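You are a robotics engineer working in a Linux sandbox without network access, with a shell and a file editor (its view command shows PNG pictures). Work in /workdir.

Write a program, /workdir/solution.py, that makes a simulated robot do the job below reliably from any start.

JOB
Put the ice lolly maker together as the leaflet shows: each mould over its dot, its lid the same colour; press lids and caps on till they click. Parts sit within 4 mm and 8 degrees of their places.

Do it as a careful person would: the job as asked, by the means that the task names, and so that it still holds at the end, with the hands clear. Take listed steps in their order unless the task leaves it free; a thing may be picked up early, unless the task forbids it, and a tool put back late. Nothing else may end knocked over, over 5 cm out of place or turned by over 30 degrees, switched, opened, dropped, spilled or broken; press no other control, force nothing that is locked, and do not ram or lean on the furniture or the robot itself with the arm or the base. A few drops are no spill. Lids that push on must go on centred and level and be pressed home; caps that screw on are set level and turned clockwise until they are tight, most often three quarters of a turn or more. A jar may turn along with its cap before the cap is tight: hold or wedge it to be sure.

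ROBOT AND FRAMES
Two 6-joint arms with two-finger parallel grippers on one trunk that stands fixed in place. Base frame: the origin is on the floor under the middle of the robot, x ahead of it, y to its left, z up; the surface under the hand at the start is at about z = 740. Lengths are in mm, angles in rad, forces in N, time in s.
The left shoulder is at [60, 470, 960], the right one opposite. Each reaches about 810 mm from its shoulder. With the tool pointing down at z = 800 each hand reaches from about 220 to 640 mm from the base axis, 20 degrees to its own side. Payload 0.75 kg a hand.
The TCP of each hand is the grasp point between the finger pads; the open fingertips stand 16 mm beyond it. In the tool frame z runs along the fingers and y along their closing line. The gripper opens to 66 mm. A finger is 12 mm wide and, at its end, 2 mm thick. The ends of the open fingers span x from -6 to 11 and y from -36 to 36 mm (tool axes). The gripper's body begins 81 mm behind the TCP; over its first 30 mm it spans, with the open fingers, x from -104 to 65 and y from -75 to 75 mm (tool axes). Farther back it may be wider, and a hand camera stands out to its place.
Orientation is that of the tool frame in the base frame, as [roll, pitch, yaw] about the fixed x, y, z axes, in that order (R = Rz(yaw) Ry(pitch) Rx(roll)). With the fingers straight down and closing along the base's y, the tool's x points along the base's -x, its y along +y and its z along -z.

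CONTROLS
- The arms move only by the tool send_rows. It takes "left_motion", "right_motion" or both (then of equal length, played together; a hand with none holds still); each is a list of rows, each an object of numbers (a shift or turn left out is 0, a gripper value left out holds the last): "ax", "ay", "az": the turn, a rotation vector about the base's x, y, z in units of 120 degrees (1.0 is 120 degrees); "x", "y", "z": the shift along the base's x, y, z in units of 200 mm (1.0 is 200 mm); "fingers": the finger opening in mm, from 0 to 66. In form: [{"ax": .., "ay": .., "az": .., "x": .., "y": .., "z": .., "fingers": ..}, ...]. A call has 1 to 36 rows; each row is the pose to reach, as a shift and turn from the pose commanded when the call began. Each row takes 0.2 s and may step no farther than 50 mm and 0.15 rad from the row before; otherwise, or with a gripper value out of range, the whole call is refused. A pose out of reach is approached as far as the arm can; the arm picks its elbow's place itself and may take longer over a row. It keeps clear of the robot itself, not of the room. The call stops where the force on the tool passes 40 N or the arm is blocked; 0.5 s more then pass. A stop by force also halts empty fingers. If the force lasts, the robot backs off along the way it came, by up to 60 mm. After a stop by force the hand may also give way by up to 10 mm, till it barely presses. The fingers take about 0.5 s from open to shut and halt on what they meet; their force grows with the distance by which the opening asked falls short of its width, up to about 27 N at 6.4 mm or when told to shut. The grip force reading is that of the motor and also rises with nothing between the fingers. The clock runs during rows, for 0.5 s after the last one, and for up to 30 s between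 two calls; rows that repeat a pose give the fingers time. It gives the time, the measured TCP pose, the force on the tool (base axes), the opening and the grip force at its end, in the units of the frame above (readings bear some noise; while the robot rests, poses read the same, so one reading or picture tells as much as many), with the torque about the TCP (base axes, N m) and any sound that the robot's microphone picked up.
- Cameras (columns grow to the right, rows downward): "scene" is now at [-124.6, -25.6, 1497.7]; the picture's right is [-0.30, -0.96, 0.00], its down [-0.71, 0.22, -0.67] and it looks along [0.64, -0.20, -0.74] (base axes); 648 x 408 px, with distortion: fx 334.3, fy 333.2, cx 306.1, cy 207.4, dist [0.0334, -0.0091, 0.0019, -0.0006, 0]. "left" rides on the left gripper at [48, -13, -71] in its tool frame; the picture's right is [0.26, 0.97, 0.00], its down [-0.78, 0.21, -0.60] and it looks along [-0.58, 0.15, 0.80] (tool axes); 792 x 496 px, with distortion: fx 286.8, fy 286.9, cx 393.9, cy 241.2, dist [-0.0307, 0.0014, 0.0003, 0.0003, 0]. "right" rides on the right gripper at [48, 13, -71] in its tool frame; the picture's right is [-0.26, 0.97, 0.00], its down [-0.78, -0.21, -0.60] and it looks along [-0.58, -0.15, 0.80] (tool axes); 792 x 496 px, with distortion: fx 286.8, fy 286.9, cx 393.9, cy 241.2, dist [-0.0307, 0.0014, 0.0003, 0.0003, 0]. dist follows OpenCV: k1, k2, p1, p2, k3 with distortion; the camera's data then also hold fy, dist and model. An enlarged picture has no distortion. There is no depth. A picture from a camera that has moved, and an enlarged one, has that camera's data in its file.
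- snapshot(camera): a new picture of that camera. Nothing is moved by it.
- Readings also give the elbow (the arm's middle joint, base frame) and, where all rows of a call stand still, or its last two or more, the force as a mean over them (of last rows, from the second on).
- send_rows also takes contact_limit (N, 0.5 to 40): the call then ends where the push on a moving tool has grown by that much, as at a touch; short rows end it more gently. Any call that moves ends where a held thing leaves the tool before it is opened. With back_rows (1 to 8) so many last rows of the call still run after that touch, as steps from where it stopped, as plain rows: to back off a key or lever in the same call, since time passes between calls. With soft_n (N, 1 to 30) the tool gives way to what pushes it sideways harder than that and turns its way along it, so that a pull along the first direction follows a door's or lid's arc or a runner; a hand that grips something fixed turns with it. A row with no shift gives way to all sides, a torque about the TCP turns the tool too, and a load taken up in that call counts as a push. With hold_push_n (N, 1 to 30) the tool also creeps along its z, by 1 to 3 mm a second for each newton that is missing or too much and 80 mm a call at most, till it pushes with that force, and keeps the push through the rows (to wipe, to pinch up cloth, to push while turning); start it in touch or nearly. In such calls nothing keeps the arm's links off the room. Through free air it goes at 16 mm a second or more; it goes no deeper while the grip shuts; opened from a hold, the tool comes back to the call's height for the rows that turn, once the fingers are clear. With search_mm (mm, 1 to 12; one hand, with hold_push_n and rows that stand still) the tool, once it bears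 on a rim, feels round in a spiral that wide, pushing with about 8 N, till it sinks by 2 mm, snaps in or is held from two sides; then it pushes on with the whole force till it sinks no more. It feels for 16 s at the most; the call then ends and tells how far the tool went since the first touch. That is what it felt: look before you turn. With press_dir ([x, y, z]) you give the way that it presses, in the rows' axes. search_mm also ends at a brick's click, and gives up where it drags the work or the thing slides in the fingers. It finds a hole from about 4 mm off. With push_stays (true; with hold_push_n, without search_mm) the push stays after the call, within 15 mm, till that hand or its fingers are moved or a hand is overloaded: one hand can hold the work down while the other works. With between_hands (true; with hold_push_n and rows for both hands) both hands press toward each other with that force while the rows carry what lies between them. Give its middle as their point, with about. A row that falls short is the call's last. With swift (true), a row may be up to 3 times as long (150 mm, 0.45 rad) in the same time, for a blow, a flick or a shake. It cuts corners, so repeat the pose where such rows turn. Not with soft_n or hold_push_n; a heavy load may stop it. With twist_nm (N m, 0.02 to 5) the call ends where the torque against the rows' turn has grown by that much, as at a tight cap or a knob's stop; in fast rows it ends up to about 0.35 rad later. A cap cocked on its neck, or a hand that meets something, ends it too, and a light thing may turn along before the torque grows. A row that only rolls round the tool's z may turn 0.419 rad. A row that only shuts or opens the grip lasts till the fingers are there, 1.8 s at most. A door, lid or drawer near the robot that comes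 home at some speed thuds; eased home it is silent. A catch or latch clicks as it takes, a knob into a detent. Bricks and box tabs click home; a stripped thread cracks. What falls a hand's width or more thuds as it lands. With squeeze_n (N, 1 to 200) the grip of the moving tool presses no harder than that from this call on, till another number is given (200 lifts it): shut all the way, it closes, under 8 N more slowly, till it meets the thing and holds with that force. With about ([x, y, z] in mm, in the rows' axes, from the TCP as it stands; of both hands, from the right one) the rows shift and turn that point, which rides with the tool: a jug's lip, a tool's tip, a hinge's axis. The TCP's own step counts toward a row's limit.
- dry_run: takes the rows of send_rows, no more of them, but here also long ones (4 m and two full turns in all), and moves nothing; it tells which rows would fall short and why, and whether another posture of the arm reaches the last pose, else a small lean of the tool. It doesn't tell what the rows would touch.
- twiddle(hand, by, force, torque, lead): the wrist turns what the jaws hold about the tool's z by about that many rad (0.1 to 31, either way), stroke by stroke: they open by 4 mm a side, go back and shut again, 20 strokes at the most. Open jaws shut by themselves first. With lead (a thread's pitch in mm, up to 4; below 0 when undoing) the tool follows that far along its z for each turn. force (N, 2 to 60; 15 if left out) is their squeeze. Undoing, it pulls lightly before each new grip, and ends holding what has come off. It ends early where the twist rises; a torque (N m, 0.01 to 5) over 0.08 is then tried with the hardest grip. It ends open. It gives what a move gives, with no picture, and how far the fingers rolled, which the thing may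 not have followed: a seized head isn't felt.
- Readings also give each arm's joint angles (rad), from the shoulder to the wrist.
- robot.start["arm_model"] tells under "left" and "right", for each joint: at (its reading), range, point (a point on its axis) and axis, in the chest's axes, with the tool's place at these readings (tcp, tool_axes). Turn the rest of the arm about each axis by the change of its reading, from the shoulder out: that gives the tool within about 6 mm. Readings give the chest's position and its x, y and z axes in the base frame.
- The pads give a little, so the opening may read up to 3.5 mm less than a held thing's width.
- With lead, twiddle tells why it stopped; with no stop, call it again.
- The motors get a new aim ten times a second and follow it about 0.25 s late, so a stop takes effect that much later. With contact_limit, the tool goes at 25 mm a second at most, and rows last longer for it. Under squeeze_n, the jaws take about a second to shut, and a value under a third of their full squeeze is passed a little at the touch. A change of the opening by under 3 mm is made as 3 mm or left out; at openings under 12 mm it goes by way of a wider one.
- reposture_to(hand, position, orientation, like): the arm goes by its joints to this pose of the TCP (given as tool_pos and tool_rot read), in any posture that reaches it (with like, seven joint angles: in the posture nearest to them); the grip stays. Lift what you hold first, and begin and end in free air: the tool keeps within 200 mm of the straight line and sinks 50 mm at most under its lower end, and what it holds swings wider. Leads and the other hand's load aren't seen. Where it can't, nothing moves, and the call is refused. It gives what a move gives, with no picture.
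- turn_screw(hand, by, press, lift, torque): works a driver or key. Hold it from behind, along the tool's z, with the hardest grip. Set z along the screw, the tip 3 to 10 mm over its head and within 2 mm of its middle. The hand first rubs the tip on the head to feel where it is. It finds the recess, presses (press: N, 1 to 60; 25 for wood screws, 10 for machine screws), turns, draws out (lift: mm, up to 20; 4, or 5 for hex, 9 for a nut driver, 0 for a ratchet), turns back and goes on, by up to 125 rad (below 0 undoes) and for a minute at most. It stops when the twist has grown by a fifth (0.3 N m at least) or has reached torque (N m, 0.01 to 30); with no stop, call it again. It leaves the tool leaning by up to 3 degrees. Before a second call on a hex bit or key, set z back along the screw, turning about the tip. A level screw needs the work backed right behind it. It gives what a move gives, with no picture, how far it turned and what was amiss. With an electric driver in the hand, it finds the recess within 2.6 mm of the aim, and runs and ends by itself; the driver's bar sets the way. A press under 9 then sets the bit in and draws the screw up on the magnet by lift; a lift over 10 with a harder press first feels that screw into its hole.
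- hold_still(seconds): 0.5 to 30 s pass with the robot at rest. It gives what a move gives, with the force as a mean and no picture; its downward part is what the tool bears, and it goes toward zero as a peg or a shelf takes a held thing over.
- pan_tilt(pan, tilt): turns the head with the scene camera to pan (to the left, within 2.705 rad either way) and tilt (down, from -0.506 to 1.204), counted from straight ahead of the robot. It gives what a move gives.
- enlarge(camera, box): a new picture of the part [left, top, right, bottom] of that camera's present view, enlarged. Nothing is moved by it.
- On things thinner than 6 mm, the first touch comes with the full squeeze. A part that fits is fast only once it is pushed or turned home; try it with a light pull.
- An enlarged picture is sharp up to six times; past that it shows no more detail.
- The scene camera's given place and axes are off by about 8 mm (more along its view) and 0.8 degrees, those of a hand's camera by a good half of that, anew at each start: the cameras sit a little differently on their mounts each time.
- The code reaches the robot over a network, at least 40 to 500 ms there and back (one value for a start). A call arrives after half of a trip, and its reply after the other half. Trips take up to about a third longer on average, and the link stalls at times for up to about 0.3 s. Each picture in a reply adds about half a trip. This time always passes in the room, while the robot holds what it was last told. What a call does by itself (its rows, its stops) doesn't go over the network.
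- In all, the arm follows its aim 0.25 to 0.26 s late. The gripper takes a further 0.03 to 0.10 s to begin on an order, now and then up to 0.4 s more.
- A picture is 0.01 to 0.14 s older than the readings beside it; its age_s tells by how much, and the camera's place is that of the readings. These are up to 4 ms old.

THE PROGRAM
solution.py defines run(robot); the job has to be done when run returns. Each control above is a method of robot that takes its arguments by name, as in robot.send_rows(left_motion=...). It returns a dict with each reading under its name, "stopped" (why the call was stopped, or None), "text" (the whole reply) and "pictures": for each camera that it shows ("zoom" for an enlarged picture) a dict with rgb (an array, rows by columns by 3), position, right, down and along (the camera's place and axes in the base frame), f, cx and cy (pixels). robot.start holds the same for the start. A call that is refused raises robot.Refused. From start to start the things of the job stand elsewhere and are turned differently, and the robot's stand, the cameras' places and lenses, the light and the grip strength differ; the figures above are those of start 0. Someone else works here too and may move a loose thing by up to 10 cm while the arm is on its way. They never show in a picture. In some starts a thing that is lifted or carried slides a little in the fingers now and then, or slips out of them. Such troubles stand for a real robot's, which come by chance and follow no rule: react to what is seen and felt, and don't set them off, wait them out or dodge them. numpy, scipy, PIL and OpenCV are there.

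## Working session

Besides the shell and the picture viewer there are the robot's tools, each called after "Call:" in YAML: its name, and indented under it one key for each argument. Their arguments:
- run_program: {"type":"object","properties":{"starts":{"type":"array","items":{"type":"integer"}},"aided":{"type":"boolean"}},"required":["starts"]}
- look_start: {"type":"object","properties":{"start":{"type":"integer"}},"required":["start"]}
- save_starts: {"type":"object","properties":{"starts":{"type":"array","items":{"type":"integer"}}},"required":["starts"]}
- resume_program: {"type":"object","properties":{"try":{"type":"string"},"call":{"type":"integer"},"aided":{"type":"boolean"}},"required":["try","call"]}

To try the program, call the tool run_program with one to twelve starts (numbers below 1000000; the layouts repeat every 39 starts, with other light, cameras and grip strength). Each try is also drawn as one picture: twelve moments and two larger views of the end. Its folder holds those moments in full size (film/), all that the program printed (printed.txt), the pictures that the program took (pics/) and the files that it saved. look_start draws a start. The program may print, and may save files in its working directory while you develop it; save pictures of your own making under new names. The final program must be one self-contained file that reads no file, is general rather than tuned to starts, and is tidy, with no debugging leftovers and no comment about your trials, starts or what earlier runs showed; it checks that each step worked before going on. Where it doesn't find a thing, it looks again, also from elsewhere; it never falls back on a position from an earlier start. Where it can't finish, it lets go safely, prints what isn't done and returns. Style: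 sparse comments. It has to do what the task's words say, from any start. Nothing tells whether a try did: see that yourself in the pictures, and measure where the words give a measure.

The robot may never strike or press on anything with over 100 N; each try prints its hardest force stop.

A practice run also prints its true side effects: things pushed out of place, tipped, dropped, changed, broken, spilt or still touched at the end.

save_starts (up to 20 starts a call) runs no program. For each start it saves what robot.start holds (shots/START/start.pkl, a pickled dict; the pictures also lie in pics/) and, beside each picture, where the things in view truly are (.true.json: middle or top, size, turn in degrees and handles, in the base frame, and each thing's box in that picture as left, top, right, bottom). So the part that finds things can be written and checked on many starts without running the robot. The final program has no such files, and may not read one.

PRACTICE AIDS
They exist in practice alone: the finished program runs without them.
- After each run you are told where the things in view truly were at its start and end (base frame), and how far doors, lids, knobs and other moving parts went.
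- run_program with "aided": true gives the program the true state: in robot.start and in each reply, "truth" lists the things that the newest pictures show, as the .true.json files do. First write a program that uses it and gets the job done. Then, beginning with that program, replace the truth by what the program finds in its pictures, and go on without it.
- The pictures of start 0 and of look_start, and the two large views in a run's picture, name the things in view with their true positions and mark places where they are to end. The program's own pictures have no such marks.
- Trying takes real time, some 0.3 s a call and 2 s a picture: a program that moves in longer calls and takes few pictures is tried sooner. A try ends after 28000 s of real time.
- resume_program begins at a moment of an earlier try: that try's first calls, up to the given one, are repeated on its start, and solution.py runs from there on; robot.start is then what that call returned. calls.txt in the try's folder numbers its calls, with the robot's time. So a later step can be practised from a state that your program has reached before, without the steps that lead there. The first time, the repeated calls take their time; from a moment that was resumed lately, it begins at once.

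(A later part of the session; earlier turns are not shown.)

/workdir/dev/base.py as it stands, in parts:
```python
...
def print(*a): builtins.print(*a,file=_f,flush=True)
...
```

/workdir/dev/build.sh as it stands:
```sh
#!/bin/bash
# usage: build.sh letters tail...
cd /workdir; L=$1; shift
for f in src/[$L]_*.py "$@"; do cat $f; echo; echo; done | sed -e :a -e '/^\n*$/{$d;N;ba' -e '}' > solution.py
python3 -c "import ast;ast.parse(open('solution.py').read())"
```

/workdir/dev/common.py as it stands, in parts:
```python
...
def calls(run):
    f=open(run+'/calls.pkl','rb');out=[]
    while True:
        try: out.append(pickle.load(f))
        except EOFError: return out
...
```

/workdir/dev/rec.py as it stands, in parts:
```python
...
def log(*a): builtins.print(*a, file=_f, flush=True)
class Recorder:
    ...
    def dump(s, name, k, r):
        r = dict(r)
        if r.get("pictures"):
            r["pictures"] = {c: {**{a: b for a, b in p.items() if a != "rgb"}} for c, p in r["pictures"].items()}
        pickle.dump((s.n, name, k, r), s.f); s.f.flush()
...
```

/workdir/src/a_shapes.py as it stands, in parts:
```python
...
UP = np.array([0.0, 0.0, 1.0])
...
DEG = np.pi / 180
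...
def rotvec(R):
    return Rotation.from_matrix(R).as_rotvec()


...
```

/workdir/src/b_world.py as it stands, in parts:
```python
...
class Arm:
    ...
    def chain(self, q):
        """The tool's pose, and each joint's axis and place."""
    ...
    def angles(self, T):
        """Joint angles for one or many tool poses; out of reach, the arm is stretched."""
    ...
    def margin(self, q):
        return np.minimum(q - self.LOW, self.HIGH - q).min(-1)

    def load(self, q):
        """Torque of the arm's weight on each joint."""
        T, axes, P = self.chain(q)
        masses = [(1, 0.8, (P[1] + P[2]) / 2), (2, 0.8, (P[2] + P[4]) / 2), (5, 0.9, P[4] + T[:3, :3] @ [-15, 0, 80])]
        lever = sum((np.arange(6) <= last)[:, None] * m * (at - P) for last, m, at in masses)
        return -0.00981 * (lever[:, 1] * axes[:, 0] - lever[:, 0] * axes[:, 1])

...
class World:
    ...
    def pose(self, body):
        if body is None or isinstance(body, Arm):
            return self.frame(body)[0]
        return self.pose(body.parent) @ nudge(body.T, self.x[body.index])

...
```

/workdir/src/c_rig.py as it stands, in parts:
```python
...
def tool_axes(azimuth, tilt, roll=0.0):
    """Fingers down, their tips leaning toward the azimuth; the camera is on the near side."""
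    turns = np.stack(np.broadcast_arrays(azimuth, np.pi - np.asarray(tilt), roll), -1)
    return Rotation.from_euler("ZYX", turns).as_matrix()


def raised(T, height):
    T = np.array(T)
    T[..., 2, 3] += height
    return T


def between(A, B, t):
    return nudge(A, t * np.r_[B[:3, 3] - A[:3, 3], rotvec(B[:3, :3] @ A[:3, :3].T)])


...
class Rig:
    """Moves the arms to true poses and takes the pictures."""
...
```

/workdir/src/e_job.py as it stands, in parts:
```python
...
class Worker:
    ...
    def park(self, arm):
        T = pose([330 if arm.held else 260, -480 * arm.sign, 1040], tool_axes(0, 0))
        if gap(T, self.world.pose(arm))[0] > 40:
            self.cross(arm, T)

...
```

```bash
cd /workdir && cat src/e_job.py
```

```text
# ---------------------------------------------------------------- looking and moving

AREA = (215, 790, -540, 420)


class Worker:
    def __init__(self, robot):
        self.world = World()
        self.rig, self.planner = Rig(robot, self.world), Planner(self.world)

    def look(self, view, wanted=()):
        """Fits the standing parts that the picture shows; gives those that it bears out."""
        world, arm, seen = self.world, view.camera.parent, set()
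        if arm and not arm.held:
            world.sight(view, arm.fingers)
        view.T = world.pose(view.camera)
        for part in dict.fromkeys([world.base, *wanted, *world.parts]):
            near = view.scale(apply(world.pose(part), UP * part.height / 2)) < 1.1 and part is not world.rack
            if part.known and not isinstance(part.parent, Arm) and (near or part in wanted):
                need = 0.42 if part in wanted and part is not world.base else 0.55
                share = world.sight(view, part, need)
                if share is not None and (share >= need or part is world.base and part in wanted and world.regain(view, part)):
                    seen.add(part)
        return seen

    def close_up(self, *parts):
        points = [apply(self.world.pose(part), UP * part.height * k) for part in parts for k in (0, 1)]
        return self.rig.head_view([(np.min(points, 0) + np.max(points, 0)) / 2], 2000)

    def sees(self, arm, part):
        """Whether the hand's camera, or else the head's, shows the part where it is taken to be."""
        wanted = [part] + [holder for holder in part.holders() if holder is not self.world.rack]
        return part in self.look(self.rig.hand_view(arm), wanted) or part in self.look(self.close_up(part), wanted)

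    def check(self, arm, part):
        if not self.sees(arm, part):
            raise Trouble(f"the {part.name} isn't seen where it should be")

    def survey(self):
        """Looks over the table and finds what is new or has moved."""
        world = self.world
        for arm in world.arms:
            self.park(arm)
        if not world.head.known:
            self.rig.aim_head()
            self.planner.leaflets = [Leaflet(self.rig.overview, side) for side in (0, -600)]
        view = self.rig.head_view(list(itertools.product(AREA[:2], AREA[2:], (TABLE, TABLE + 110))), 1300)
        for part in world.parts:
            if part.known and part.parent is None:
                world.loosen(part, [2, 2, 0], [0, 0, 0.02 * part.flat])
                share = world.sight(view, part)
                part.known = share is None or share >= 0.5
        for _ in range(2):
            self.search(view, AREA)
        self.look(view, [part for part in world.parts if part.known and part.parent is world.rack])

    def missing(self):
        world = self.world
        first = world.moulds + [world.base, world.plate, world.rack] + world.lids + world.caps
        return [p for p in first if not p.known] + [p for p in world.posts + world.sticks if p.parent and not p.known]

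    def search(self, view, area):
        world = self.world
        for part in self.missing():
            if part.seat and world.best_fit(part, part.seat.holder, [(0, part.seat.T, 0.5, [0.02, 0.02, 0])],
                                            lambda: world.sight(view, part)):
                continue
            if part.kind not in ("post", "stick") and world.find(view, part, area):
                if part.seat:
                    part.seat.part = part.seat = None
                if part is world.rack and world.posts[0].parent is None:
                    self.fill_rack(view)

    def sweep(self):
        """Searches with the hands' cameras for what the head doesn't see."""
        for arm in self.world.arms[::-1]:
            for x, y in (330, -380), (500, -370), (470, -160), (310, -100):
                if self.missing():
                    azimuth = np.arctan2(y + 470, x - 60) * arm.sign
                    self.travel(arm, pose([x, y * arm.sign, 1000], tool_axes(azimuth, (x - 400) / 500)))
                    view = self.rig.hand_view(arm)
                    self.look(view)
                    middle = view.hit(view.centre, TABLE)[0]
                    self.search(view, np.clip(np.repeat(middle[:2], 2) + [-220, 220, -220, 220],
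                                              np.repeat(AREA[::2], 2), np.repeat(AREA[1::2], 2)))

    def fill_rack(self, view):
        world = self.world
        T = world.pose(world.rack)
        teal = [sample(view.map("teal"), view.project(apply(T, list(itertools.product([x], (-25, 25), range(35, 90, 5))))))
                for x in (-45, 45)]
        end = 45 if teal[1].sum() > teal[0].sum() else -45
        for part, (x, y) in zip(world.posts + world.sticks, itertools.product((end, 0, -end), (-25, 25))):
            world.put(part, world.rack, pose([x, y, part.rest - TABLE]), [0.5, 0.5, 0.3], [0.015, 0.015, 0], UP * 12)

    def calibrate(self):
        """Lets each hand look at the base from two sides."""
        world = self.world
        x, y = world.pose(world.base)[:2, 3]
        before = world.x.copy(), world.P.copy(), world.base.T
        try:
            for arm in world.arms:
                for azimuth, tilt, dx, dy, z in (30, 10, -100, -90, 950), (75, 25, -40, -150, 920):
                    self.travel(arm, pose([x + dx, y + dy * arm.sign, z], tool_axes(azimuth * arm.sign * DEG, tilt * DEG)))
                    if world.base not in self.look(self.rig.hand_view(arm), [world.base]):
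                        raise Trouble(f"the {arm.name} hand doesn't see the base")
            self.park(world.arms[1])
            start = world.base.T
            if world.base not in self.look(self.close_up(world.base), [world.base]) or world.base.T is not start:
                raise Trouble("the base has moved")
        except Trouble:
            world.x, world.P, world.base.T = before
            raise

    def within_reach(self, arm, T):
        T = T.copy()
        while self.rig.readings_for(arm, T)[2] < arm.LOW[2] - 0.06:
            T[:2, 3] += 3 * unit(arm.shoulder[:2] - T[:2, 3])
        return T

    def ceiling(self):
        """A height that clears everything on the table."""
        world = self.world
        tops = [world.pose(p)[2, 3] + p.height for p in world.parts if p.known and not isinstance(p.parent, Arm)]
        return max(tops + [TABLE + 120]) + 25

    def floor(self, arm):
        """The height of the tool at which it and its load clear everything."""
        hanging = self.world.pose(arm)[2, 3] - self.world.pose(arm.held)[2, 3] + 20 * arm.held.flat if arm.held else 0
        return self.ceiling() + max(hanging, 25)

    def travel(self, arm, goal, **options):
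        self.park(self.world.arms[arm is self.world.arms[0]])
        self.cross(arm, goal, **options)

    def cross(self, arm, goal, **options):
        """Up, across above everything, and down to the goal."""
        world, rig = self.world, self.rig
        start, goal, floor = world.pose(arm), self.within_reach(arm, goal), self.floor(arm)
        rise, fall = ([self.within_reach(arm, raised(T, h)) for h in np.linspace(0, floor - T[2, 3], 4)[1:] if h > 3]
                      for T in (start, goal))
        path = rig.straight(arm, start, rise)
        path += rig.jointwise(arm, path[-1] if path else arm.q, (fall or [goal])[-1], floor - 10)
        path += rig.straight(arm, (fall or [goal])[-1], fall[-2::-1] + [goal])
        if not rig.follow(arm, eased([arm.q] + path), **options) and gap(world.pose(arm), goal)[0] > 25:
            raise Trouble(f"the {arm.name} hand was stopped on its way")

    def park(self, arm):
        T = pose([330 if arm.held else 260, -480 * arm.sign, 1040], tool_axes(0, 0))
        if gap(T, self.world.pose(arm))[0] > 40:
            self.cross(arm, T)

    def lift(self, arm, height):
        self.rig.line(arm, [self.within_reach(arm, raised(self.world.pose(arm), height))])

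    def settle(self, arm, goal, point, side, band, tries):
        """Brings a point of the tool that near to the goal's, sideways and in height. Gives the miss."""
        for left in range(tries, -1, -1):
            miss = apply(self.world.pose(arm), point) - apply(goal, point)
            level = abs(miss[2]) < band
            if level and norm(miss[:2]) < side or not left:
                return miss
            if norm(miss) > 26:
                self.rig.line(arm, [goal])
            else:
                self.rig.creep(arm, raised(goal, miss[2] * level), point)

    def sink(self, arm, goal, point, depth, forces):
        """Lowers a point of the tool to the goal's; gives the height left.

        Where it sticks it pushes, up to these forces: at the rim, on the way in, and at the end.
        """
        def height():
            return apply(self.world.pose(arm), point)[2] - apply(goal, point)[2]

        push = 0
        for _ in range(30):
            before = height()
            step = min(22, before - 8) if 13 < before < depth - 6 else np.clip(before + 1, 1, 5)
            went = self.rig.creep(arm, raised(goal, before - step), point, push)
            gain = before - height()
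            if self.rig.clicked or height() < -2.8 or not went:
                break
            if gain > step + 3:
                push = max(push - 4, 0)
            elif gain < 0.3 * step or height() < 0:
                if push >= forces[2 if height() < 3 else 0 if height() > depth - 8 else 1]:
                    break
                push += 4
        return height()


# ---------------------------------------------------------------- the job

class Seat:
    """A place for one of these parts: in another part, or on the table if the holder is None."""

    def __init__(self, parts, holder, T):
        self.parts, self.holder, self.T, self.part = parts, holder, T, None
        self.depth = HANDLING[parts[0].kind].depth if holder else 2.0
        self.unclicked = bool(holder) and parts[0].kind in ("cap", "lid")
        if holder and holder.kind == "rack":
            self.depth = holder.height - T[2, 3]

    @property
    def done(self):
        return bool(self.part) and self.part.known and not self.unclicked


class Job(Worker):
    def __init__(self, robot):
        super().__init__(robot)
        w = self.world
        self.stages = [[Seat(w.posts, w.base, pose([x, 0, 12])) for x in SOCKET_X],
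                       [Seat([w.plate], w.base, pose([0, 0, 84]))],
                       [Seat(w.caps, w.plate, pose([x, 0, 7.5])) for x in SOCKET_X],
                       [Seat([mould], w.plate, pose([DOT_X[mould.colour], 0, -62.9])) for mould in w.moulds],
                       [Seat([lid], mould, pose([0, 0, 79])) for lid, mould in zip(w.lids, w.moulds)],
                       [Seat(w.sticks, lid, pose([0, 0, -42])) for lid in w.lids]]
        self.seats = [seat for stage in self.stages for seat in stage]

    def upright(self, part):
        T = self.world.pose(part)
        return pose(T[:3, 3], rot(UP * heading(T)))

    def goal(self, seat):
        """The pose that the part is to have."""
        world = self.world
        if seat.holder is None:
            return seat.T
        if seat.parts == [world.plate]:
            a, b = (apply(world.pose(socket.part), UP * 85) for socket in self.stages[0])
            return pose((a + b) / 2 - UP * 13.2, rot(UP * np.arctan2(*(b - a)[1::-1])))
        return pose(apply(world.pose(seat.holder) @ seat.T, UP * seat.depth) - UP * seat.depth)

    def tool_for(self, arm, T, like):
        """The tool pose, turned like the given one, that brings the held part to T."""
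        grip = inverse(self.world.relative(arm.held, arm))
        R = like[:3, :3] @ (T @ grip)[:3, :3].T
        turn = np.arctan2(R[1, 0] - R[0, 1], R[0, 0] + R[1, 1])
        return T @ pose(R=rot(UP * (np.pi * round(turn / np.pi) if arm.held.flat else turn))) @ grip

    def spare_seats(self, part):
        """Free places on the table that both hands reach."""
        spots = np.array(list(itertools.product((290, 330, 370), range(-200, 201, 40), [TABLE])), float)
        room = np.min([other.distance(apply(inverse(self.world.pose(other)), spots))
                       for other in self.world.parts if other.known and other is not part], axis=0)
        order = np.argsort(np.abs(spots[:, 1]) + 0.5 * spots[:, 0] + 20 * np.maximum(70 - room, 0))
        return [Seat([part], None, pose(spots[k])) for k in order[:3]]

    def choose(self, stage):
        """The next move of this stage: its cost, the tool's pose at the grip, the arm, the part and its seat."""
        def moves(part, start, seat):
            return [(*self.planner.carry(arm, part, start, self.goal(seat), (35, seat.depth + 12)), arm, part, seat)
                    for arm in self.world.arms]

        def cheapest(some):
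            return min(some, key=lambda move: move[0])

        loose = [p for p in dict.fromkeys(p for seat in stage for p in seat.parts) if p.known and not p.seat]
        supply = np.mean([self.upright(part)[:3, 3] for part in loose], axis=0)
        seats = sorted((s for s in stage if not s.part), key=lambda s: -norm(self.goal(s)[:3, 3] - supply))
        direct = []
        for seat in seats:
            direct += [move for part in loose if part in seat.parts for move in moves(part, self.upright(part), seat)]
            if cheapest(direct)[0] < 4:
                return cheapest(direct)
        best = cheapest(direct)
        for part in loose if loose[0].kind in ("cap", "mould", "lid") else ():
            seat = next(seat for seat in seats if part in seat.parts)
            for spare in self.spare_seats(part):
                cost, *first = cheapest(moves(part, self.upright(part), spare))
                best = cheapest([best, (cost + cheapest(moves(part, spare.T, seat))[0] + 2.5, *first)])
        if best[0] == np.inf:
            raise Trouble(f"no hand reaches the {best[3].name} and its place")
        return best

    def pick(self, arm, part, tool):
        world, rig, how = self.world, self.rig, HANDLING[part.kind]
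        grip, over = inverse(self.upright(part)) @ tool, part.height - how.tip
        self.planner.shunned.append((arm, tool))
        back = min((self.floor(arm) - tool[2, 3]) / -tool[2, 2], 130)
        self.travel(arm, pose([*(tool[:2, 3] - back * tool[:2, 2]), self.floor(arm)], tool[:3, :3]), fingers=how.opening)
        self.check(arm, part)
        self.travel(arm, raised(self.upright(part) @ grip, over + 9))
        self.check(arm, part)
        self.settle(arm, raised(self.upright(part) @ grip, over + 4), PADS, 2.5, 8, 2)
        miss = self.settle(arm, self.upright(part) @ grip, PADS, 1.3, how.band, 5)
        if norm(miss[:2]) > 3.5 or abs(miss[2]) > how.band + 2:
            raise Trouble(f"the fingers don't get round the {part.name}")
        self.check(arm, part)
        rig.grip(arm, 0)
        if not how.width - 3.5 < arm.opening < how.width + 1.5:
            rig.grip(arm, how.opening)
            raise Trouble(f"the fingers didn't close on the {part.name}")
        self.origin = Seat([part], part.parent, part.T if part.parent else self.upright(part))
        world.put(part, arm, *world.gripped(part, arm))
        arm.held, arm.span = part, arm.opening
        self.lift(arm, 32)
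        if self.origin.holder:
            world.loosen(world.rack, [2, 2, 0], [0, 0, 0.02])
        self.planner.shunned.pop()

    def inspect(self, arm, seat, twice):
        """Looks at where the held part goes, and tells whether the part itself was made out."""
        world, part = self.world, arm.held
        under = [seat.holder] + seat.holder.holders() + world.posts * part.flat if seat.holder else []
        views = [self.rig.hand_view(arm)]
        found = self.look(views[0], under).intersection(under) or not under
        if found and not twice and world.fit_held(views, part):
            return True
        views.append(self.close_up(part, *under[:1]))
        if not self.look(views[1], under).intersection(under) and not found:
            raise Trouble(f"the {seat.holder.name} isn't seen where it should be")
        return world.fit_held(views, part) or world.fit_held(views[:1], part)

    def sits(self, part, seat):
        T, goal = self.world.pose(part), self.goal(seat)
        miss = apply(T, UP * seat.depth) - apply(goal, UP * seat.depth)
        return norm(miss[:2]) < (3.5 if seat.holder else 20) and miss[2] < 3 and lean(T) < (2 if part.flat else 8) * DEG

    def place(self, arm, seat):
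        world, rig, part = self.world, self.rig, arm.held
        slender = part.kind in ("post", "stick")
        forces = (0, 0, 0) if not seat.holder else (8, 8, 20) if seat.unclicked else (4 if slender else 8, 12, 4)

        def best_tool():
            tool, cost = self.planner.best_turn(arm, part, self.goal(seat), inverse(world.relative(part, arm)), seat.depth + 12)
            if cost == np.inf:
                raise Trouble(f"the {part.name} can't be brought to its place in this grip")
            return tool

        def aim(twice):
            if not self.inspect(arm, seat, twice):
                raise Trouble(f"the {part.name} isn't made out in the fingers")
            like = self.tool_for(arm, self.goal(seat), tool)
            return like if gap(like, tool)[1] < 6 * DEG else best_tool()

        tool = best_tool()
        self.travel(arm, raised(tool, max(self.ceiling() + 20 * part.flat - self.goal(seat)[2, 3], seat.depth + 20)))
        tool = aim(False)
        for attempt, offset in enumerate([(0, 0), (0, 0), (1.5, 0), (-1.5, 0), (0, 1.5), (0, -1.5)]):
            for _ in range(3):
                rig.line(arm, [self.within_reach(arm, raised(tool, seat.depth + 10))])
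                tool, before = aim(slender or part.flat or attempt > 0), tool
                if gap(tool, before)[1] < 3 * DEG:
                    break
            goal, foot = nudge(tool, np.r_[offset, 0, 0, 0, 0]), world.relative(part, arm)[:3, 3]
            rig.clicked = False
            self.settle(arm, raised(goal, seat.depth + 4.5), foot, 1.0, 3.2, 4)
            left = self.sink(arm, goal, foot, seat.depth, forces)
            rig.creep(arm, world.pose(arm), foot, 0)
            self.jostled()
            if rig.clicked and seat.unclicked:
                return self.release(arm, seat)
            if left < 3 and (self.sits(part, seat) if self.inspect(arm, seat, slender) else attempt > 1 and left > -2):
                return self.release(arm, seat)
            self.lift(arm, seat.depth + 10 - left)
            self.jostled()
            if left < seat.depth - 8:
                tool = aim(True)
        self.planner.shunned.append((arm, tool))
        raise Trouble(f"the {part.name} doesn't go into its place")

    def release(self, arm, seat):
        part, how = arm.held, HANDLING[arm.held.kind]
        T = seat.T if seat.holder else pose([*self.upright(part)[:2, 3], part.rest], self.upright(part)[:3, :3])
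        arm.held = None
        self.rig.grip(arm, how.opening)
        self.world.put(part, seat.holder, T, [2, 2, 0.3], [0.002, 0.002, 0.02 * part.flat])
        if seat in self.seats:
            seat.part, part.seat = part, seat
            seat.unclicked &= not self.rig.clicked
        self.jostled()
        self.lift(arm, part.height - how.tip + 14)
        if not self.sees(arm, part):
            part.known = False
            raise Trouble(f"the {part.name} isn't seen where it was put")

    def jostled(self):
        """After a touch, the base may have slid and what sits in it may have shifted within its play."""
        self.world.loosen(self.world.base, [2, 2, 0], [0, 0, 0.01])
        for seat in self.seats:
            if seat.part and seat.part.known and seat.part.flat:
                self.world.put(seat.part, seat.holder, seat.T, [0.8, 0.8, 0.3], [0.005, 0.003, 0.005])
            elif seat.part and seat.part.known:
                tilt = 0.01 if seat.part.kind in ("cap", "lid") else 0.02
                self.world.put(seat.part, seat.holder, seat.T, 0.4, [tilt, tilt, 0], UP * seat.depth / 2)

    def press(self, seat):
        """Presses a lid or cap with the fingertips until it clicks."""
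        world, rig, part = self.world, self.rig, seat.part
        height, opening = (17.0, 0) if part.kind == "cap" else (11.4, 24)
        _, tool, arm = min(((*self.planner.carry(arm, part, self.upright(part), self.upright(part), (20, 20)), arm)
                            for arm in world.arms), key=lambda move: move[0])
        self.planner.shunned.append((arm, tool))
        corner = np.array([2.5 + 6 * min(1, -tool[2, 0] / 0.1), 0, 16])

        def aim():
            return pose(apply(world.pose(part), UP * height) - tool[:3, :3] @ corner, tool[:3, :3])

        self.travel(arm, raised(aim(), 22), fingers=HANDLING[part.kind].opening)
        self.check(arm, part)
        rig.grip(arm, opening)
        rig.clicked = False
        self.settle(arm, raised(aim(), 6), corner, 1.5, 3, 4)
        self.sink(arm, aim(), corner, 0, (8, 8, 32))
        seat.unclicked = not rig.clicked
        rig.creep(arm, world.pose(arm), corner, 0)
        self.lift(arm, 25)
        self.jostled()
        if seat.unclicked:
            raise Trouble(f"the {part.name} doesn't click")

    def advance(self):
        """Takes the next step; with all done, it checks the work. True once that is borne out."""
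        stage = next((stage for stage in self.stages if not all(seat.done for seat in stage)), None)
        if not stage:
            return self.review()
        for seat in stage:
            for part in seat.parts + seat.parts[0].holders() + [self.world.base]:
                if not part.known:
                    raise Trouble(f"the {part.name} isn't found")
            if seat.part and seat.unclicked:
                return self.press(seat)
        if not any(arm.held for arm in self.world.arms):
            _, tool, self.arm, part, self.target = self.choose(stage)
            self.pick(self.arm, part, tool)
        self.place(self.arm, self.target)

    def review(self):
        world, parts = self.world, [seat.part for seat in self.seats]
        for arm in world.arms:
            self.park(arm)
        doubtful = set(parts) - self.look(self.close_up(*parts), parts + [world.base])
        for arm in world.arms:
            if doubtful:
                x, y = world.pose(world.base)[:2, 3]
                self.travel(arm, pose([x - 120, y - 90 * arm.sign, self.floor(arm)], tool_axes(0.5 * arm.sign, 0.1)))
                doubtful -= self.look(self.rig.hand_view(arm), parts + [world.base])
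        for part in doubtful:
            part.known = False
        if doubtful:
            raise Trouble("not all parts are seen in their places")
        return True

    def persist(self, step, *arguments):
        """Tries a step, and after any trouble looks over the table and tries again."""
        for left in range(6, -1, -1):
            try:
                if left < 6:
                    self.survey()
                    self.sweep()
                return step(*arguments)
            except Trouble as trouble:
                print(f"Trouble: {trouble}.")
                if not left:
                    raise

    def prepare(self):
        if not self.world.head.known:
            self.survey()
        if not self.world.base.known:
            raise Trouble("the base isn't found")
        self.calibrate()
        self.sweep()

    def assemble(self):
        self.persist(self.prepare)
        for _ in range(3 * len(self.seats)):
            if self.persist(self.advance):
                break

    def withdraw(self):
        """Puts back what is still held, and takes the hands away."""
        for arm in self.world.arms:
            with contextlib.suppress(Trouble):
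                if arm.held:
                    self.place(arm, self.origin)
            with contextlib.suppress(Trouble):
                self.park(arm)


def run(robot):
    job = Job(robot)
    with contextlib.suppress(Trouble):
        job.assemble()
    job.withdraw()
    undone = [f"{seat.parts[0].name} on the {seat.holder.name}" for seat in job.seats if not seat.done]
    print("Not done: " + ", ".join(undone) if undone else "The lolly maker is put together.")
```

View /workdir/start0/pics/000_scene.png

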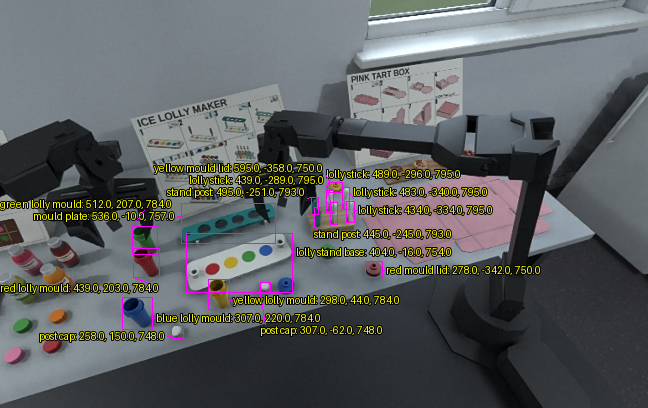

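```bash
cd /workdir && ls runs | tail -8 && ls runs/013* | head -50 && cat dev/trace.py dev/rec.py && cat dev/t_plan.py && ls shots dev
```

```text
009_start0
010_start0
011_start0
012_start0
013_start1
013_start2
013_start3
013_start4
runs/013_start1:
calls.pkl
calls.txt
film
film.png
log.txt
ov
pics
printed.txt
solution.py

runs/013_start2:
calls.pkl
calls.txt
film
film.png
log.txt
ov
pics
printed.txt
solution.py

runs/013_start3:
calls.pkl
calls.txt
film
film.png
log.txt
ov
pics
printed.txt
solution.py

runs/013_start4:
calls.pkl
calls.txt
film
film.png
log.txt
ov
pics
printed.txt
solution.py
def azt(T):
    z=T[:3,2];y=T[:3,1];return f'az{np.arctan2(-y[0],y[1])/DEG:.0f} tilt{np.arccos(np.clip(-z[2],-1,1))/DEG:.0f}'
_run=run
def run(robot):
    rec=Recorder(robot);t0=time.time()
    def wrap(cls,name,fn):
        old=getattr(cls,name);setattr(cls,name,lambda s,*a,**k:fn(old,s,*a,**k))
    shares={};every=[]
    def sight(old,s,view,body,*a):
        r=old(s,view,body,*a);shares[body]=r;every.append(r);return r
    wrap(World,'sight',sight)
    def overlay(w,view,parts,tag=''):
        view.T=w.pose(view.camera)
        im=np.clip(view.image*1.15,0,255).astype(np.uint8)[...,::-1].copy();others=[(p,w.pose(p)) for p in w.parts if p.known]
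        k=2 if im.shape[1]<1000 else 1
        im=cv2.resize(im,None,fx=k,fy=k,interpolation=cv2.INTER_LINEAR)
        for p,ok in parts:
            for u in view.project(w.outline(view,p,[o for o in others if o[0] is not p])[0]): cv2.circle(im,tuple(int(c) for c in ((u+.5)*k-.5).round()),1,(255,0,255) if ok else(0,255,255),-1)
        os.makedirs('ov',exist_ok=True);cv2.imwrite(f'ov/{rec.n:04d}{tag}.jpg',im,[1,85])
    def look(old,s,view,wanted=()):
        w=s.world;ref=view.camera.parent;shares.clear()
        before={p:(inverse(w.pose(view.camera))@w.pose(p)) for p in wanted}
        seen=old(s,view,wanted);view.T=w.pose(view.camera)
        def shift(p):
            c=UP*p.height/2;return norm(apply(inverse(view.T)@w.pose(p),c)-apply(before[p],c))
        f=lambda x:'-' if x is None else f'{x:.2f}'
        log(f'  [{rec.n}] look',ref.name if ref else 'head',' '.join(f'{p.name}={f(shares.get(p))}{"" if p in seen else "X"}/d{shift(p):.1f}'+(f'/L{lean(w.pose(p))/DEG:.0f}' if lean(w.pose(p))>.03 else '') for p in wanted),'|',' '.join(f'{p.name[:1]}{p.kind[:2]}:{x:.1f}' for p,x in shares.items() if x is not None and p not in wanted and x<.55 and p.kind!='fingers'))
        overlay(w,view,[(p,p in seen) for p,x in shares.items() if x is not None and p.kind!='fingers' and p.known])
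        return seen
    wrap(Worker,'look',look)
    def regain(old,s,view,part):
        a=shares.get(part);T=s.pose(part);r=old(s,view,part);g=gap(T,s.pose(part));log(f'  [{rec.n}] REGAIN',part.name,f'{a:.2f}',r,f'{g[0]:.1f}mm {g[1]/DEG:.1f}deg');return r
    wrap(World,'regain',regain)
    def held(old,s,views,part):
        T=s.relative(part,part.parent);every.clear();r=old(s,views,part);U=s.relative(part,part.parent);d=norm((T-U)[:3,3]);a=np.arccos(min(1,T[:3,2]@U[:3,2]))/DEG
        log(f'  [{rec.n}]','look held' if r and d<2.5 and a<3 and len(every)<=2 else 'HELD',part.name,r,np.array(every[:2],float),f'd{d:.1f} {a:.1f}deg lean {lean(s.pose(part))/DEG:.1f}')
        for k,v in enumerate(views): overlay(s,v,[(part,r)],f'h{k}')
        return r
    wrap(World,'fit_held',held)
    def sits(old,s,part,seat):
        r=old(s,part,seat);T=s.world.pose(part);log(f'  [{rec.n}]','look sits' if r else 'NOT SITTING',(apply(T,UP*seat.depth)-apply(s.goal(seat),UP*seat.depth)).round(1),f'{lean(T)/DEG:.1f}');return r
    wrap(Job,'sits',sits)
    def search(old,s,view,area):
        m=s.missing();old(s,view,area)
        if m:
            log(f'  [{rec.n}] search',' '.join(f'{p.name}{s.world.pose(p)[:2,3].round().astype(int).tolist() if p.known else " MISSING"}' for p in m));overlay(s.world,view,[(p,1) for p in s.world.parts if p.known],'s')
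    wrap(Worker,'search',search)
    def settle(old,s,arm,goal,*a):
        n=rec.n;m=old(s,arm,goal,*a);log(f'  [{rec.n}] settle',rec.n-n,m.round(1),f'{gap(s.world.pose(arm),goal)[1]/DEG:.1f}deg');return m
    wrap(Worker,'settle',settle)
    track=[None]
    def creep(old,s,arm,goal,point,push=None):
        r=old(s,arm,goal,point,push)
        if track[0]:
            g,out=track[0];d=apply(s.world.pose(arm),point)-apply(g,point);out.append(f'p{push}:{d[2]:.1f}({d[0]:.0f},{d[1]:.0f})F{arm.force[2]:.0f}'+'*'*s.clicked)
        return r
    wrap(Rig,'creep',creep)
    def sink(old,s,arm,goal,*a):
        track[0]=(goal,[])
        try: return old(s,arm,goal,*a)
        finally: log(f'  [{rec.n}] sink',' '.join(track[0][1]));track[0]=None
    wrap(Worker,'sink',sink)
    def choose(old,s,stage):
        t=time.process_time();c,tool,arm,part,seat=r=old(s,stage);log(f'[{rec.n}] {part.name} at',s.world.pose(part)[:2,3].round(),'->',seat.holder.name if seat.holder else 'RELAY',seat.T[:2,3],arm.name,f'cost {c:.1f}',azt(tool),f'cpu {time.process_time()-t:.1f} real {time.time()-t0:.0f}');return r
    wrap(Job,'choose',choose)
    def press(old,s,seat):
        log(f'[{rec.n}] PRESS',seat.part.name);return old(s,seat)
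    wrap(Job,'press',press)
    def release(old,s,arm,seat):
        p=arm.held;log(f'  [{rec.n}] release',azt(s.world.pose(arm)),'opening',arm.opening,'span',arm.span);return old(s,arm,seat)
    wrap(Job,'release',release)
    def call(old,s,control,**k):
        r=old(s,control,**k)
        extra=[l[:150] for l in r['text'].split('\n') if control=='send_rows' and l and not l.startswith(('time_s','left','right_','right joints','chest','head pan','stops so far','heard: snap'))]
        if r.get('stopped') or extra or r.get('heard') not in(None,'snap'): log(f'  [{rec.n}] !!',r.get('stopped'),r.get('heard'),extra)
        return r
    wrap(Rig,'call',call)
    oi=Trouble.__init__
    Trouble.__init__=lambda s,*a:(oi(s,*a),log(f'[{rec.n}] TROUBLE',*a))[0]
    try: _run(rec)
    except Exception: log(traceback.format_exc());print('EXC',traceback.format_exc()[-300:])
    log(f'[{rec.n}] END real {time.time()-t0:.0f} cpu {time.process_time():.0f}')
# ---- dev recorder
import pickle, time, builtins, traceback, os
np.set_printoptions(precision=2, suppress=True, linewidth=220)
_f = open("log.txt", "w")
def log(*a): builtins.print(*a, file=_f, flush=True)
class Recorder:
    def __init__(s, robot):
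        s.r = robot; s.start = robot.start; s.Refused = robot.Refused; s.n = 0
        s.f = open("calls.pkl", "wb"); s.dump("start", {}, robot.start)
    def dump(s, name, k, r):
        r = dict(r)
        if r.get("pictures"):
            r["pictures"] = {c: {**{a: b for a, b in p.items() if a != "rgb"}} for c, p in r["pictures"].items()}
        pickle.dump((s.n, name, k, r), s.f); s.f.flush()
    def __getattr__(s, name):
        def call(**k):
            r = getattr(s.r, name)(**k); s.n += 1; s.dump(name, k, r); s.last = r
            return r
        return call
from common import *
import time
exec(source('abcd'))
def azt(T):
    if T is None: return '-'
    z=T[:3,2];y=T[:3,1];return f'{np.arccos(np.clip(-z[2],-1,1))/DEG:.0f}'
def load(n):
    f=glob.glob(f'/workdir/shots/{n}/pics/*scene*.true.json')[0];t=json.load(open(f));t=t if isinstance(t,list) else t['things'];w=World();return w,t
if __name__=='__main__':
    w,t=load(0);print(t[0]);print(sorted(os.listdir('/workdir/shots')))
KIND={'lolly stand base':'base','mould plate':'plate','stand post':'post','lolly stick':'stick','post cap':'cap'}
def build(n):
    w,t=load(n);used=set()
    for a in w.arms:a.q=np.array([0,.2,1.5,0,1.4,0])
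    for th in t:
        nm=th['name'];kind=KIND.get(nm) or('lid' if 'mould lid' in nm else 'mould' if 'lolly mould' in nm else None)
        if not kind: continue
        p=next(p for p in w.parts if p.kind==kind and p not in used and(p.colour not in COLOURS or p.colour in nm));used.add(p)
        w.put(p,None,pose([*th['centre'][:2],p.rest],rot(UP*th['yaw']*DEG)),1,0)
    return w
if __name__=='__main__':
  for n in range(20):
    w=build(n);pl=Planner(w);pl.back=w.plate.T[0,3]+60;B=w.base.T;t0=time.time()
    out=f'{n} b{B[:2,3].round()} '
    def go(ps,T):
        ps=[p for p in ps if p.known and not p.fitted]
        if not ps: return ''
        c,tool,a,p=min([(*pl.carry(a,p,p.T,T,(35,DEPTH[p.kind]+12)),a,p) for a in w.arms for p in ps],key=lambda x:x[0])
        p.T=T;p.fitted=True;return f'{a.name[0]}{azt(tool)}/{c:.0f} '
    far=lambda xs,sgn:sorted(xs,key=lambda x:-sgn*apply(B,[x,0,0])[1])
    out+='P '+''.join(go(w.posts,B@pose([x,0,12])) for x in far(SOCKET_X,1))+'T '+go([w.plate],B@pose([0,0,84]))
    out+='C '+''.join(go(w.caps,B@pose([x,0,91])) for x in SOCKET_X)
    col={x:k for k,x in enumerate(DOT_X.values())}
    out+='M '+''.join(go([w.moulds[col[x]]],B@pose([x,0,21])) for x in far(col,-1))
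    out+='L '+''.join(go([w.lids[col[x]]],B@pose([x,0,100])) for x in far(col,1))
    for x,k in col.items(): w.put(w.lids[k],None,B@pose([x,0,100]),1,0)
    out+='S '+''.join(go(w.sticks,B@pose([x,0,58])) for x in far(col,1))
    print(out.replace('. ',' ').replace('.]',']'))
  print(time.time()-t0)
  A=np.array([[p.T[:2,3] for p in build(n).parts if p.known] for n in range(20)]).reshape(-1,2);print(A.min(0),A.max(0))
dev:
ba.py
ba2.py
base.py
build.sh
chk.py
common.py
e1.py
e2.py
e3.py
e4.py
e5.py
ed.py
errm.py
fing.py
geo1.py
geo2.py
geo3.py
hues.py
hyst.py
kin0.py
mont.py
off0.py
ov.py
play.py
quant.py
raw.py
reach.py
rec.py
servo.py
states.py
stiff.py
sum.sh
t_find.py
t_held.py
t_leaf.py
t_leaf2.py
t_look.py
t_obs.py
t_plan.py
t_plan2.py
trace.py
vis0.py

shots:
0
1
10
11
12
13
14
15
16
17
18
19
2
3
4
5
6
7
8
9
```

```bash
cd /workdir && grep -n -B6 -A8 "robot's body" runs/013_start1/log.txt | cut -c1-330 | head -70; python3 - <<'E'
import pickle
f=open('/workdir/runs/013_start1/calls.pkl','rb')
while True:
    try:n,name,k,r=pickle.load(f)
    except EOFError:break
    if n==0: print(r['arm_model'] if 'arm_model' in r else r.keys())
    if "robot's body" in r.get('text',''):
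        print(n,r['text'][:1200]);break
E
```

```text
67-  [121] release az84 tilt19 opening 55.4 span 55.4
68-  [124] look right plate=0.90/d0.3 base=0.96/d0.3 | 
69-[124] cap at [255. 140.] -> plate [115.   0.] right cost 2.5 az80 tilt24 cpu 0.3 real 214
70-  [126] look right cap=0.82/d0.7 | 
71-  [128] look right cap=0.96/d0.6 | 
72-  [129] settle 1 [-0.8  1.6  3.5] 1.3deg
73:  [130] !! None None ["right hand out of reach, approached as far as the arm can: row 1 (row 1: the arm would meet the robot's body; short by 17.0 mm and 0.0 rad)"]
74:  [131] !! None None ["right hand out of reach, approached as far as the arm can: row 1 (row 1: the arm would meet the robot's body; short by 20.0 mm and 0.017 rad)"]
75:  [132] !! None None ["right hand out of reach, approached as far as the arm can: row 1 (row 1: the arm would meet the robot's body; short by 19.0 mm and 0.017 rad)"]
76:  [133] !! None None ["right hand out of reach, approached as far as the arm can: row 1 (row 1: the arm would meet the robot's body; short by 19.0 mm and 0.017 rad)"]
77:  [134] !! None None ["right hand out of reach, approached as far as the arm can: row 1 (row 1: the arm would meet the robot's body; short by 20.0 mm and 0.017 rad)"]
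78-  [134] settle 5 [-0.4  2.1 17.6] 1.4deg
79-[134] TROUBLE the fingers don't get round the cap
80-  [142] look head stick=0.79/d0.1 stick=0.87/d0.1 stick=0.75/d0.1 stick=0.87/d0.1 | 
81-[142] cap at [255. 140.] -> plate [115.   0.] right cost 2.9 az40 tilt27 cpu 0.3 real 233
82-  [144] look right cap=0.93/d0.2 | 
83:  [145] !! None None ["right hand out of reach, approached as far as the arm can: row 14 (row 14: the arm would meet the robot's body; short by 5.0 mm and 0.0 rad)"]
84-  [146] look right cap=0.90/d0.2 | 
85:  [147] !! None None ["right hand out of reach, approached as far as the arm can: row 1 (row 1: the arm would meet the robot's body; short by 18.0 mm and 0.017 rad)"]
86:  [148] !! None None ["right hand out of reach, approached as far as the arm can: row 1 (row 1: the arm would meet the robot's body; short by 18.0 mm and 0.017 rad)"]
87-  [148] settle 2 [ 0.8 -2.8 15.5] 0.2deg
88:  [149] !! None None ["right hand out of reach, approached as far as the arm can: row 1 (row 1: the arm would meet the robot's body; short by 16.0 mm and 0.0 rad)"]
89:  [150] !! None None ["right hand out of reach, approached as far as the arm can: row 1 (row 1: the arm would meet the robot's body; short by 16.0 mm and 0.017 rad)"]
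90:  [151] !! None None ["right hand out of reach, approached as far as the arm can: row 1 (row 1: the arm would meet the robot's body; short by 16.0 mm and 0.017 rad)"]
91:  [152] !! None None ["right hand out of reach, approached as far as the arm can: row 1 (row 1: the arm would meet the robot's body; short by 16.0 mm and 0.017 rad)"]
92:  [153] !! None None ["right hand out of reach, approached as far as the arm can: row 1 (row 1: the arm would meet the robot's body; short by 16.0 mm and 0.017 rad)"]
93-  [153] settle 5 [ 0.9 -3.3 31.6] 0.2deg
94-[153] TROUBLE the fingers don't get round the cap
95-  [161] look head stick=0.78/d0.1 stick=0.88/d0.0 stick=0.74/d0.1 stick=0.84/d0.1 | 
96-[161] cap at [255. 141.] -> plate [115.   0.] right cost 4.0 az80 tilt24 cpu 0.3 real 255
97-  [163] look right cap=0.86/d0.3 | 
98-  [165] look right cap=0.94/d0.4 | 
99-  [165] settle 0 [ 0.6 -0.7  3.4] 0.4deg
100:  [166] !! None None ["right hand out of reach, approached as far as the arm can: row 1 (row 1: the arm would meet the robot's body; short by 18.0 mm and 0.0 rad)"]
101:  [167] !! None None ["right hand out of reach, approached as far as the arm can: row 1 (row 1: the arm would meet the robot's body; short by 21.0 mm and 0.0 rad)"]
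102:  [168] !! None None ["right hand out of reach, approached as far as the arm can: row 1 (row 1: the arm would meet the robot's body; short by 20.0 mm and 0.0 rad)"]
103:  [169] !! None None ["right hand out of reach, approached as far as the arm can: row 1 (row 1: the arm would meet the robot's body; short by 21.0 mm and 0.0 rad)"]
104:  [170] !! None None ["right hand out of reach, approached as far as the arm can: row 1 (row 1: the arm would meet the robot's body; short by 20.0 mm and 0.0 rad)"]
105-  [170] settle 5 [-0.3 -0.2 18.2] 0.4deg
106-[170] TROUBLE the fingers don't get round the cap
107-  [178] look head stick=0.78/d0.1 stick=0.88/d0.0 stick=0.74/d0.1 stick=0.87/d0.0 | 
108-[178] cap at [255. 141.] -> plate [-115.    0.] left cost 0.2 az-110 tilt6 cpu 0.6 real 276
109-  [180] look left cap=0.84/d1.9 | 
110-  [182] look left cap=0.90/d1.1 | ppl:0.2
111-  [184] settle 2 [ 1.6 -0.1  3.9] 0.6deg
112-  [185] settle 1 [0.3 0.  0.3] 0.5deg
{'left': {'at': [0.88471, 0.16703, 0.0, 1.41424, 0.00192, 1.57551, 0.88139], 'range': [[-3.05433, 3.05433], [-1.81514, 1.22173], [0.0, 0.0], [0.03491, 3.10669], [-3.05433, 3.05433], [-1.8326, 2.19911], [-3.05433, 3.05433]], 'point': [[60.0, 470.0, -48.0], [60.0, 470.0, 0.0], [60.0, 470.0, 0.0], [128.8, 386.0, 285.9], [255.5, 231.2, 283.8], [318.9, 153.9, 282.7], [317.7, 155.0, 178.0]], 'axis': [[0.0, 0.0, -1.0], [0.7737, 0.6335, 0.0], [0.0, 0.0, 0.0], [0.7737, 0.6335, 0.0], [-0.6335, 0.7737, 0.0106], [0.7737, 0.6335, -0.0019], [0.0111, -0.0105, 0.9999]], 'slides': [False, False, False, False, False, False, False], 'tcp': [316.7, 156.0, 83.0], 'tool_axes': [[-0.9999, 0.0024, 0.0104], [0.0025, 0.9999, 0.0105], [-0.0103, 0.0105, -0.9999]]}, 'right': {'at': [0.91909, 0.34575, 0.0, 1.15436, -0.00052, 1.65876, 0.91316], 'range': [[-3.05433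, 3.05433], [-1.81514, 1.22173], [0.0, 0.0], [0.03491, 3.10669], [-3.05433, 3.05433], [-1.8326, 2.19911], [-3.05433, 3.05433]], 'point': [[60.0, -470.0, -48.1], [60.0, -470.0, 0.0], [60.0, -470.0, 0.0], [155.6, -344.6, 262.1], [276.6, -186.0, 276.2], [337.1, -106.7, 283.3], [336.1, -108.2, 178.6]], 'axis': [[0.0, 0.0, 1.0], [-0.7951, 0.6065, 0.0], [0.0, 0.0, 0.0], [-0.7951, 0.6065, 0.0], [0.605, 0.7931, 0.0707], [-0.795, 0.6065, -0.0005], [-0.0101, -0.014, -0.9999]], 'slides': [False, False, False, False, False, False, False], 'tcp': [335.2, -109.5, 83.6], 'tool_axes': [[-0.9999, -0.005, 0.0093], [-0.0051, 0.9999, -0.0139], [-0.0093, -0.014, -0.9999]]}}
130 time_s: 231.2
left_tool_pos: [246.7, 471.4, 1043.0]
left_tool_rot: [3.136, 0.011, -3.108]
left_ft_force: [0.4, -0.3, -0.1]
left_moment: [-0.02, -0.01, 0.0]
left_opening: 66.0
left_grasp_force: 0.1
left_joint angles: [-0.002, -0.581, 0.0, 2.154, -0.005, 1.56, 0.031]
left_elbow: [-55.2, 470.2, 1243.1]
right_tool_pos: [246.5, 141.2, 775.9]
right_tool_rot: [-3.073, 0.428, -1.667]
right_ft_force: [-1.6, -5.3, 3.6]
right_moment: [-0.25, -0.02, 0.0]
right_opening: 36.0
right_grasp_force: 0.1
right_joint angles: [1.269, 0.972, 0.0, 1.018, 0.028, 0.719, -0.209]
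right_elbow: [144.1, -201.2, 1080.1]
right hand out of reach, approached as far as the arm can: row 1 (row 1: the arm would meet the robot's body; short by 17.0 mm and 0.0 rad)
right joints allow a turn about the tool's z of: [2.094, 0.0]
chest position: [-0.0, 0.1, 960.1]
chest axes: [[1.0, 0.0, 0.0], [0.0, 1.0, 0.0], [0.0, 0.0, 1.0]]
head pan, tilt: [0.002, 0.932]
```

View /workdir/runs/013_start1/film.png

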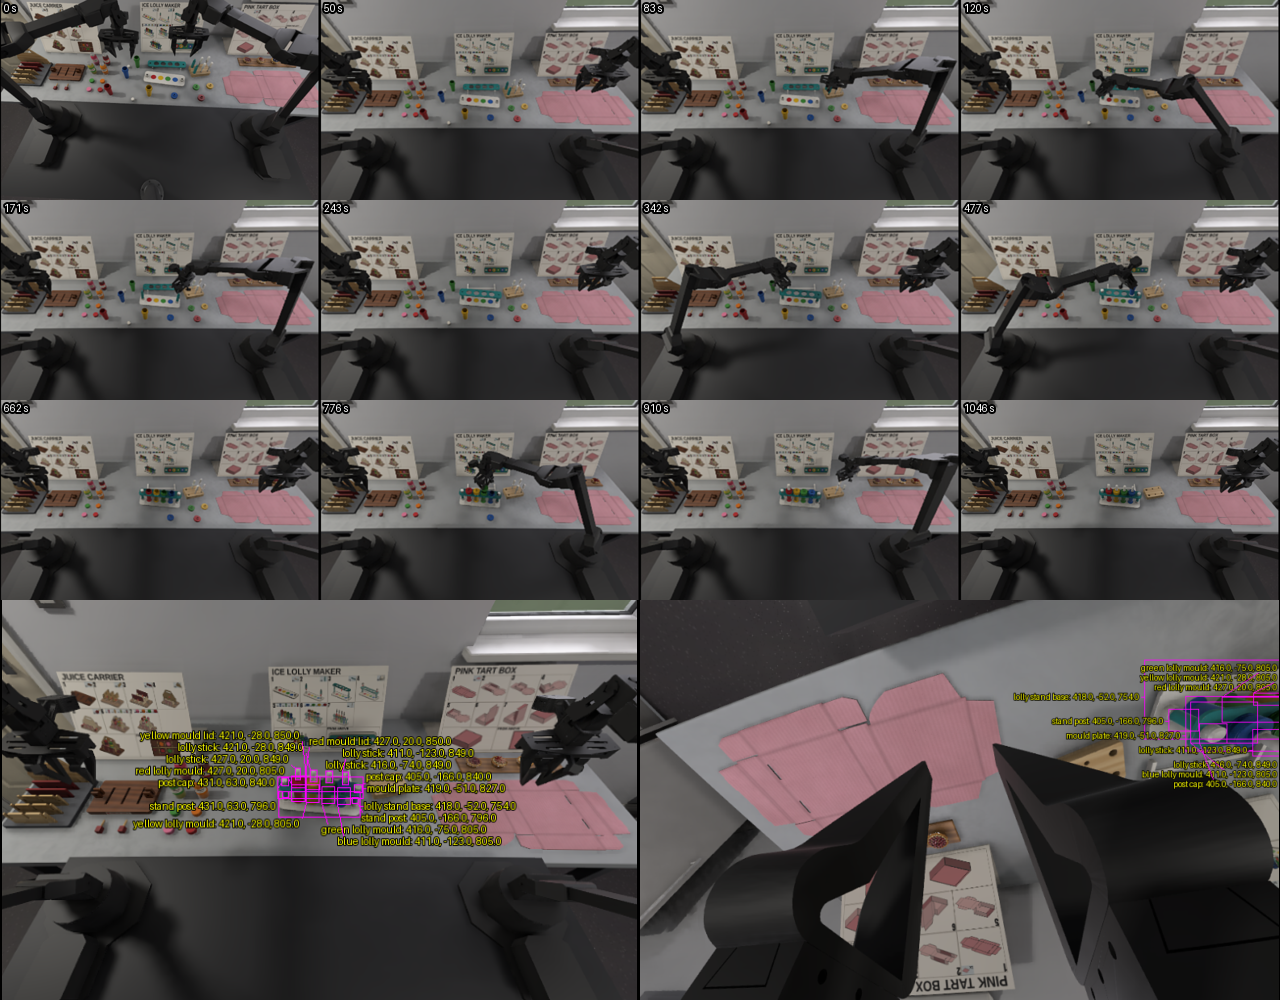

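```bash
cd /workdir && cat > dev/e6.py <<'E'
def run(robot):
    rec=Recorder(robot);w=World();rig=Rig(rec,w);out=[]
    rnd=np.random.default_rng(1)
    wk=Worker(rec);w=wk.world;rig=wk.rig
    for a in w.arms: wk.park(a)
    for i in range(420):
        arm=w.arms[i%2]
        for _ in range(1000):
            p=np.array([rnd.uniform(215,300),rnd.uniform(-450,250)*arm.sign,0]);az=rnd.uniform(-180,180)*DEG;tilt=rnd.uniform(0,45)*DEG
            T=pose(p+UP*740,tool_axes(az,tilt));U=raised(T,200)
            if min(arm.margin(arm.angles(T)),arm.margin(arm.angles(U)))>0: break
        O=arm.chain(arm.q)[0];rows=[]
        for S in [between(O,U,t) for t in (.25,.5,.75,1)]+[T]:
            step=np.r_[(S[:3,3]-O[:3,3])/200,rotvec(S[:3,:3]@O[:3,:3].T)/(120*DEG)]
            rows.append(dict(zip(("x","y","z","ax","ay","az"),step.tolist()),fingers=36.))
        try: r=rec.dry_run(**{arm.name+'_motion':rows});txt=r['text']
        except rec.Refused as e: txt='REFUSED '+str(e)
        out.append((arm.name,T,txt));log(i,arm.name,p[:2].round(),round(az/DEG),round(tilt/DEG),txt[:400].replace('\n',' | '))
    pickle.dump(out,open('probe.pkl','wb'))
E
dev/build.sh abcde dev/rec.py dev/e6.py
```

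```text
(no output)
```

Call:
run_program:
  starts: [1]
  aided: true

```text
start 1: the program ran to its end; ended at 147 s after 422 calls; force stops 0; side effects: none; picture: runs/014_start1/film.png
truly, at the start (base frame, mm): lolly stand base middle [418.0, -51.0, 754.0], turned -96.0 degrees; mould plate middle [539.0, -67.0, 757.0], turned -90.0 degrees; stand post middle [462.0, -248.0, 793.0], turned -79.0 degrees; stand post middle [511.0, -238.0, 793.0], turned -79.0 degrees; red lolly mould middle [289.0, 285.0, 784.0], turned 30.0 degrees; lolly stick middle [471.0, -292.0, 795.0], turned -79.0 degrees; yellow lolly mould middle [292.0, 42.0, 784.0], turned -34.0 degrees; lolly stick middle [479.0, -336.0, 795.0], turned -79.0 degrees; green lolly mould middle [521.0, 137.0, 784.0], turned 171.0 degrees; lolly stick middle [520.0, -282.0, 795.0], turned -79.0 degrees; blue lolly mould middle [425.0, 201.0, 784.0], turned 116.0 degrees; lolly stick middle [528.0, -326.0, 795.0], turned -79.0 degrees; post cap middle [512.0, 199.0, 748.0], turned 68.0 degrees; post cap middle [250.0, 140.0, 748.0], turned 90.0 degrees; red mould lid middle [283.0, -278.0, 750.0], turned 31.0 degrees; yellow mould lid middle [373.0, -343.0, 750.0], turned -134.0 degrees
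truly, at the end (base frame, mm): lolly stand base middle [418.0, -51.0, 754.0], turned -96.0 degrees; mould plate middle [539.0, -67.0, 757.0], turned -90.0 degrees; stand post middle [462.0, -248.0, 793.0], turned -79.0 degrees; stand post middle [511.0, -238.0, 793.0], turned -79.0 degrees; red lolly mould middle [289.0, 285.0, 784.0], turned 30.0 degrees; lolly stick middle [471.0, -292.0, 795.0], turned -79.0 degrees; yellow lolly mould middle [292.0, 42.0, 784.0], turned -34.0 degrees; lolly stick middle [479.0, -336.0, 795.0], turned -79.0 degrees; green lolly mould middle [521.0, 137.0, 784.0], turned 171.0 degrees; lolly stick middle [520.0, -282.0, 795.0], turned -79.0 degrees; blue lolly mould middle [425.0, 201.0, 784.0], turned 116.0 degrees; lolly stick middle [528.0, -326.0, 795.0], turned -79.0 degrees; post cap middle [512.0, 199.0, 748.0], turned 68.0 degrees; post cap middle [250.0, 140.0, 748.0], turned 90.0 degrees; red mould lid middle [283.0, -278.0, 750.0], turned 31.0 degrees; yellow mould lid middle [373.0, -343.0, 750.0], turned -134.0 degrees
```

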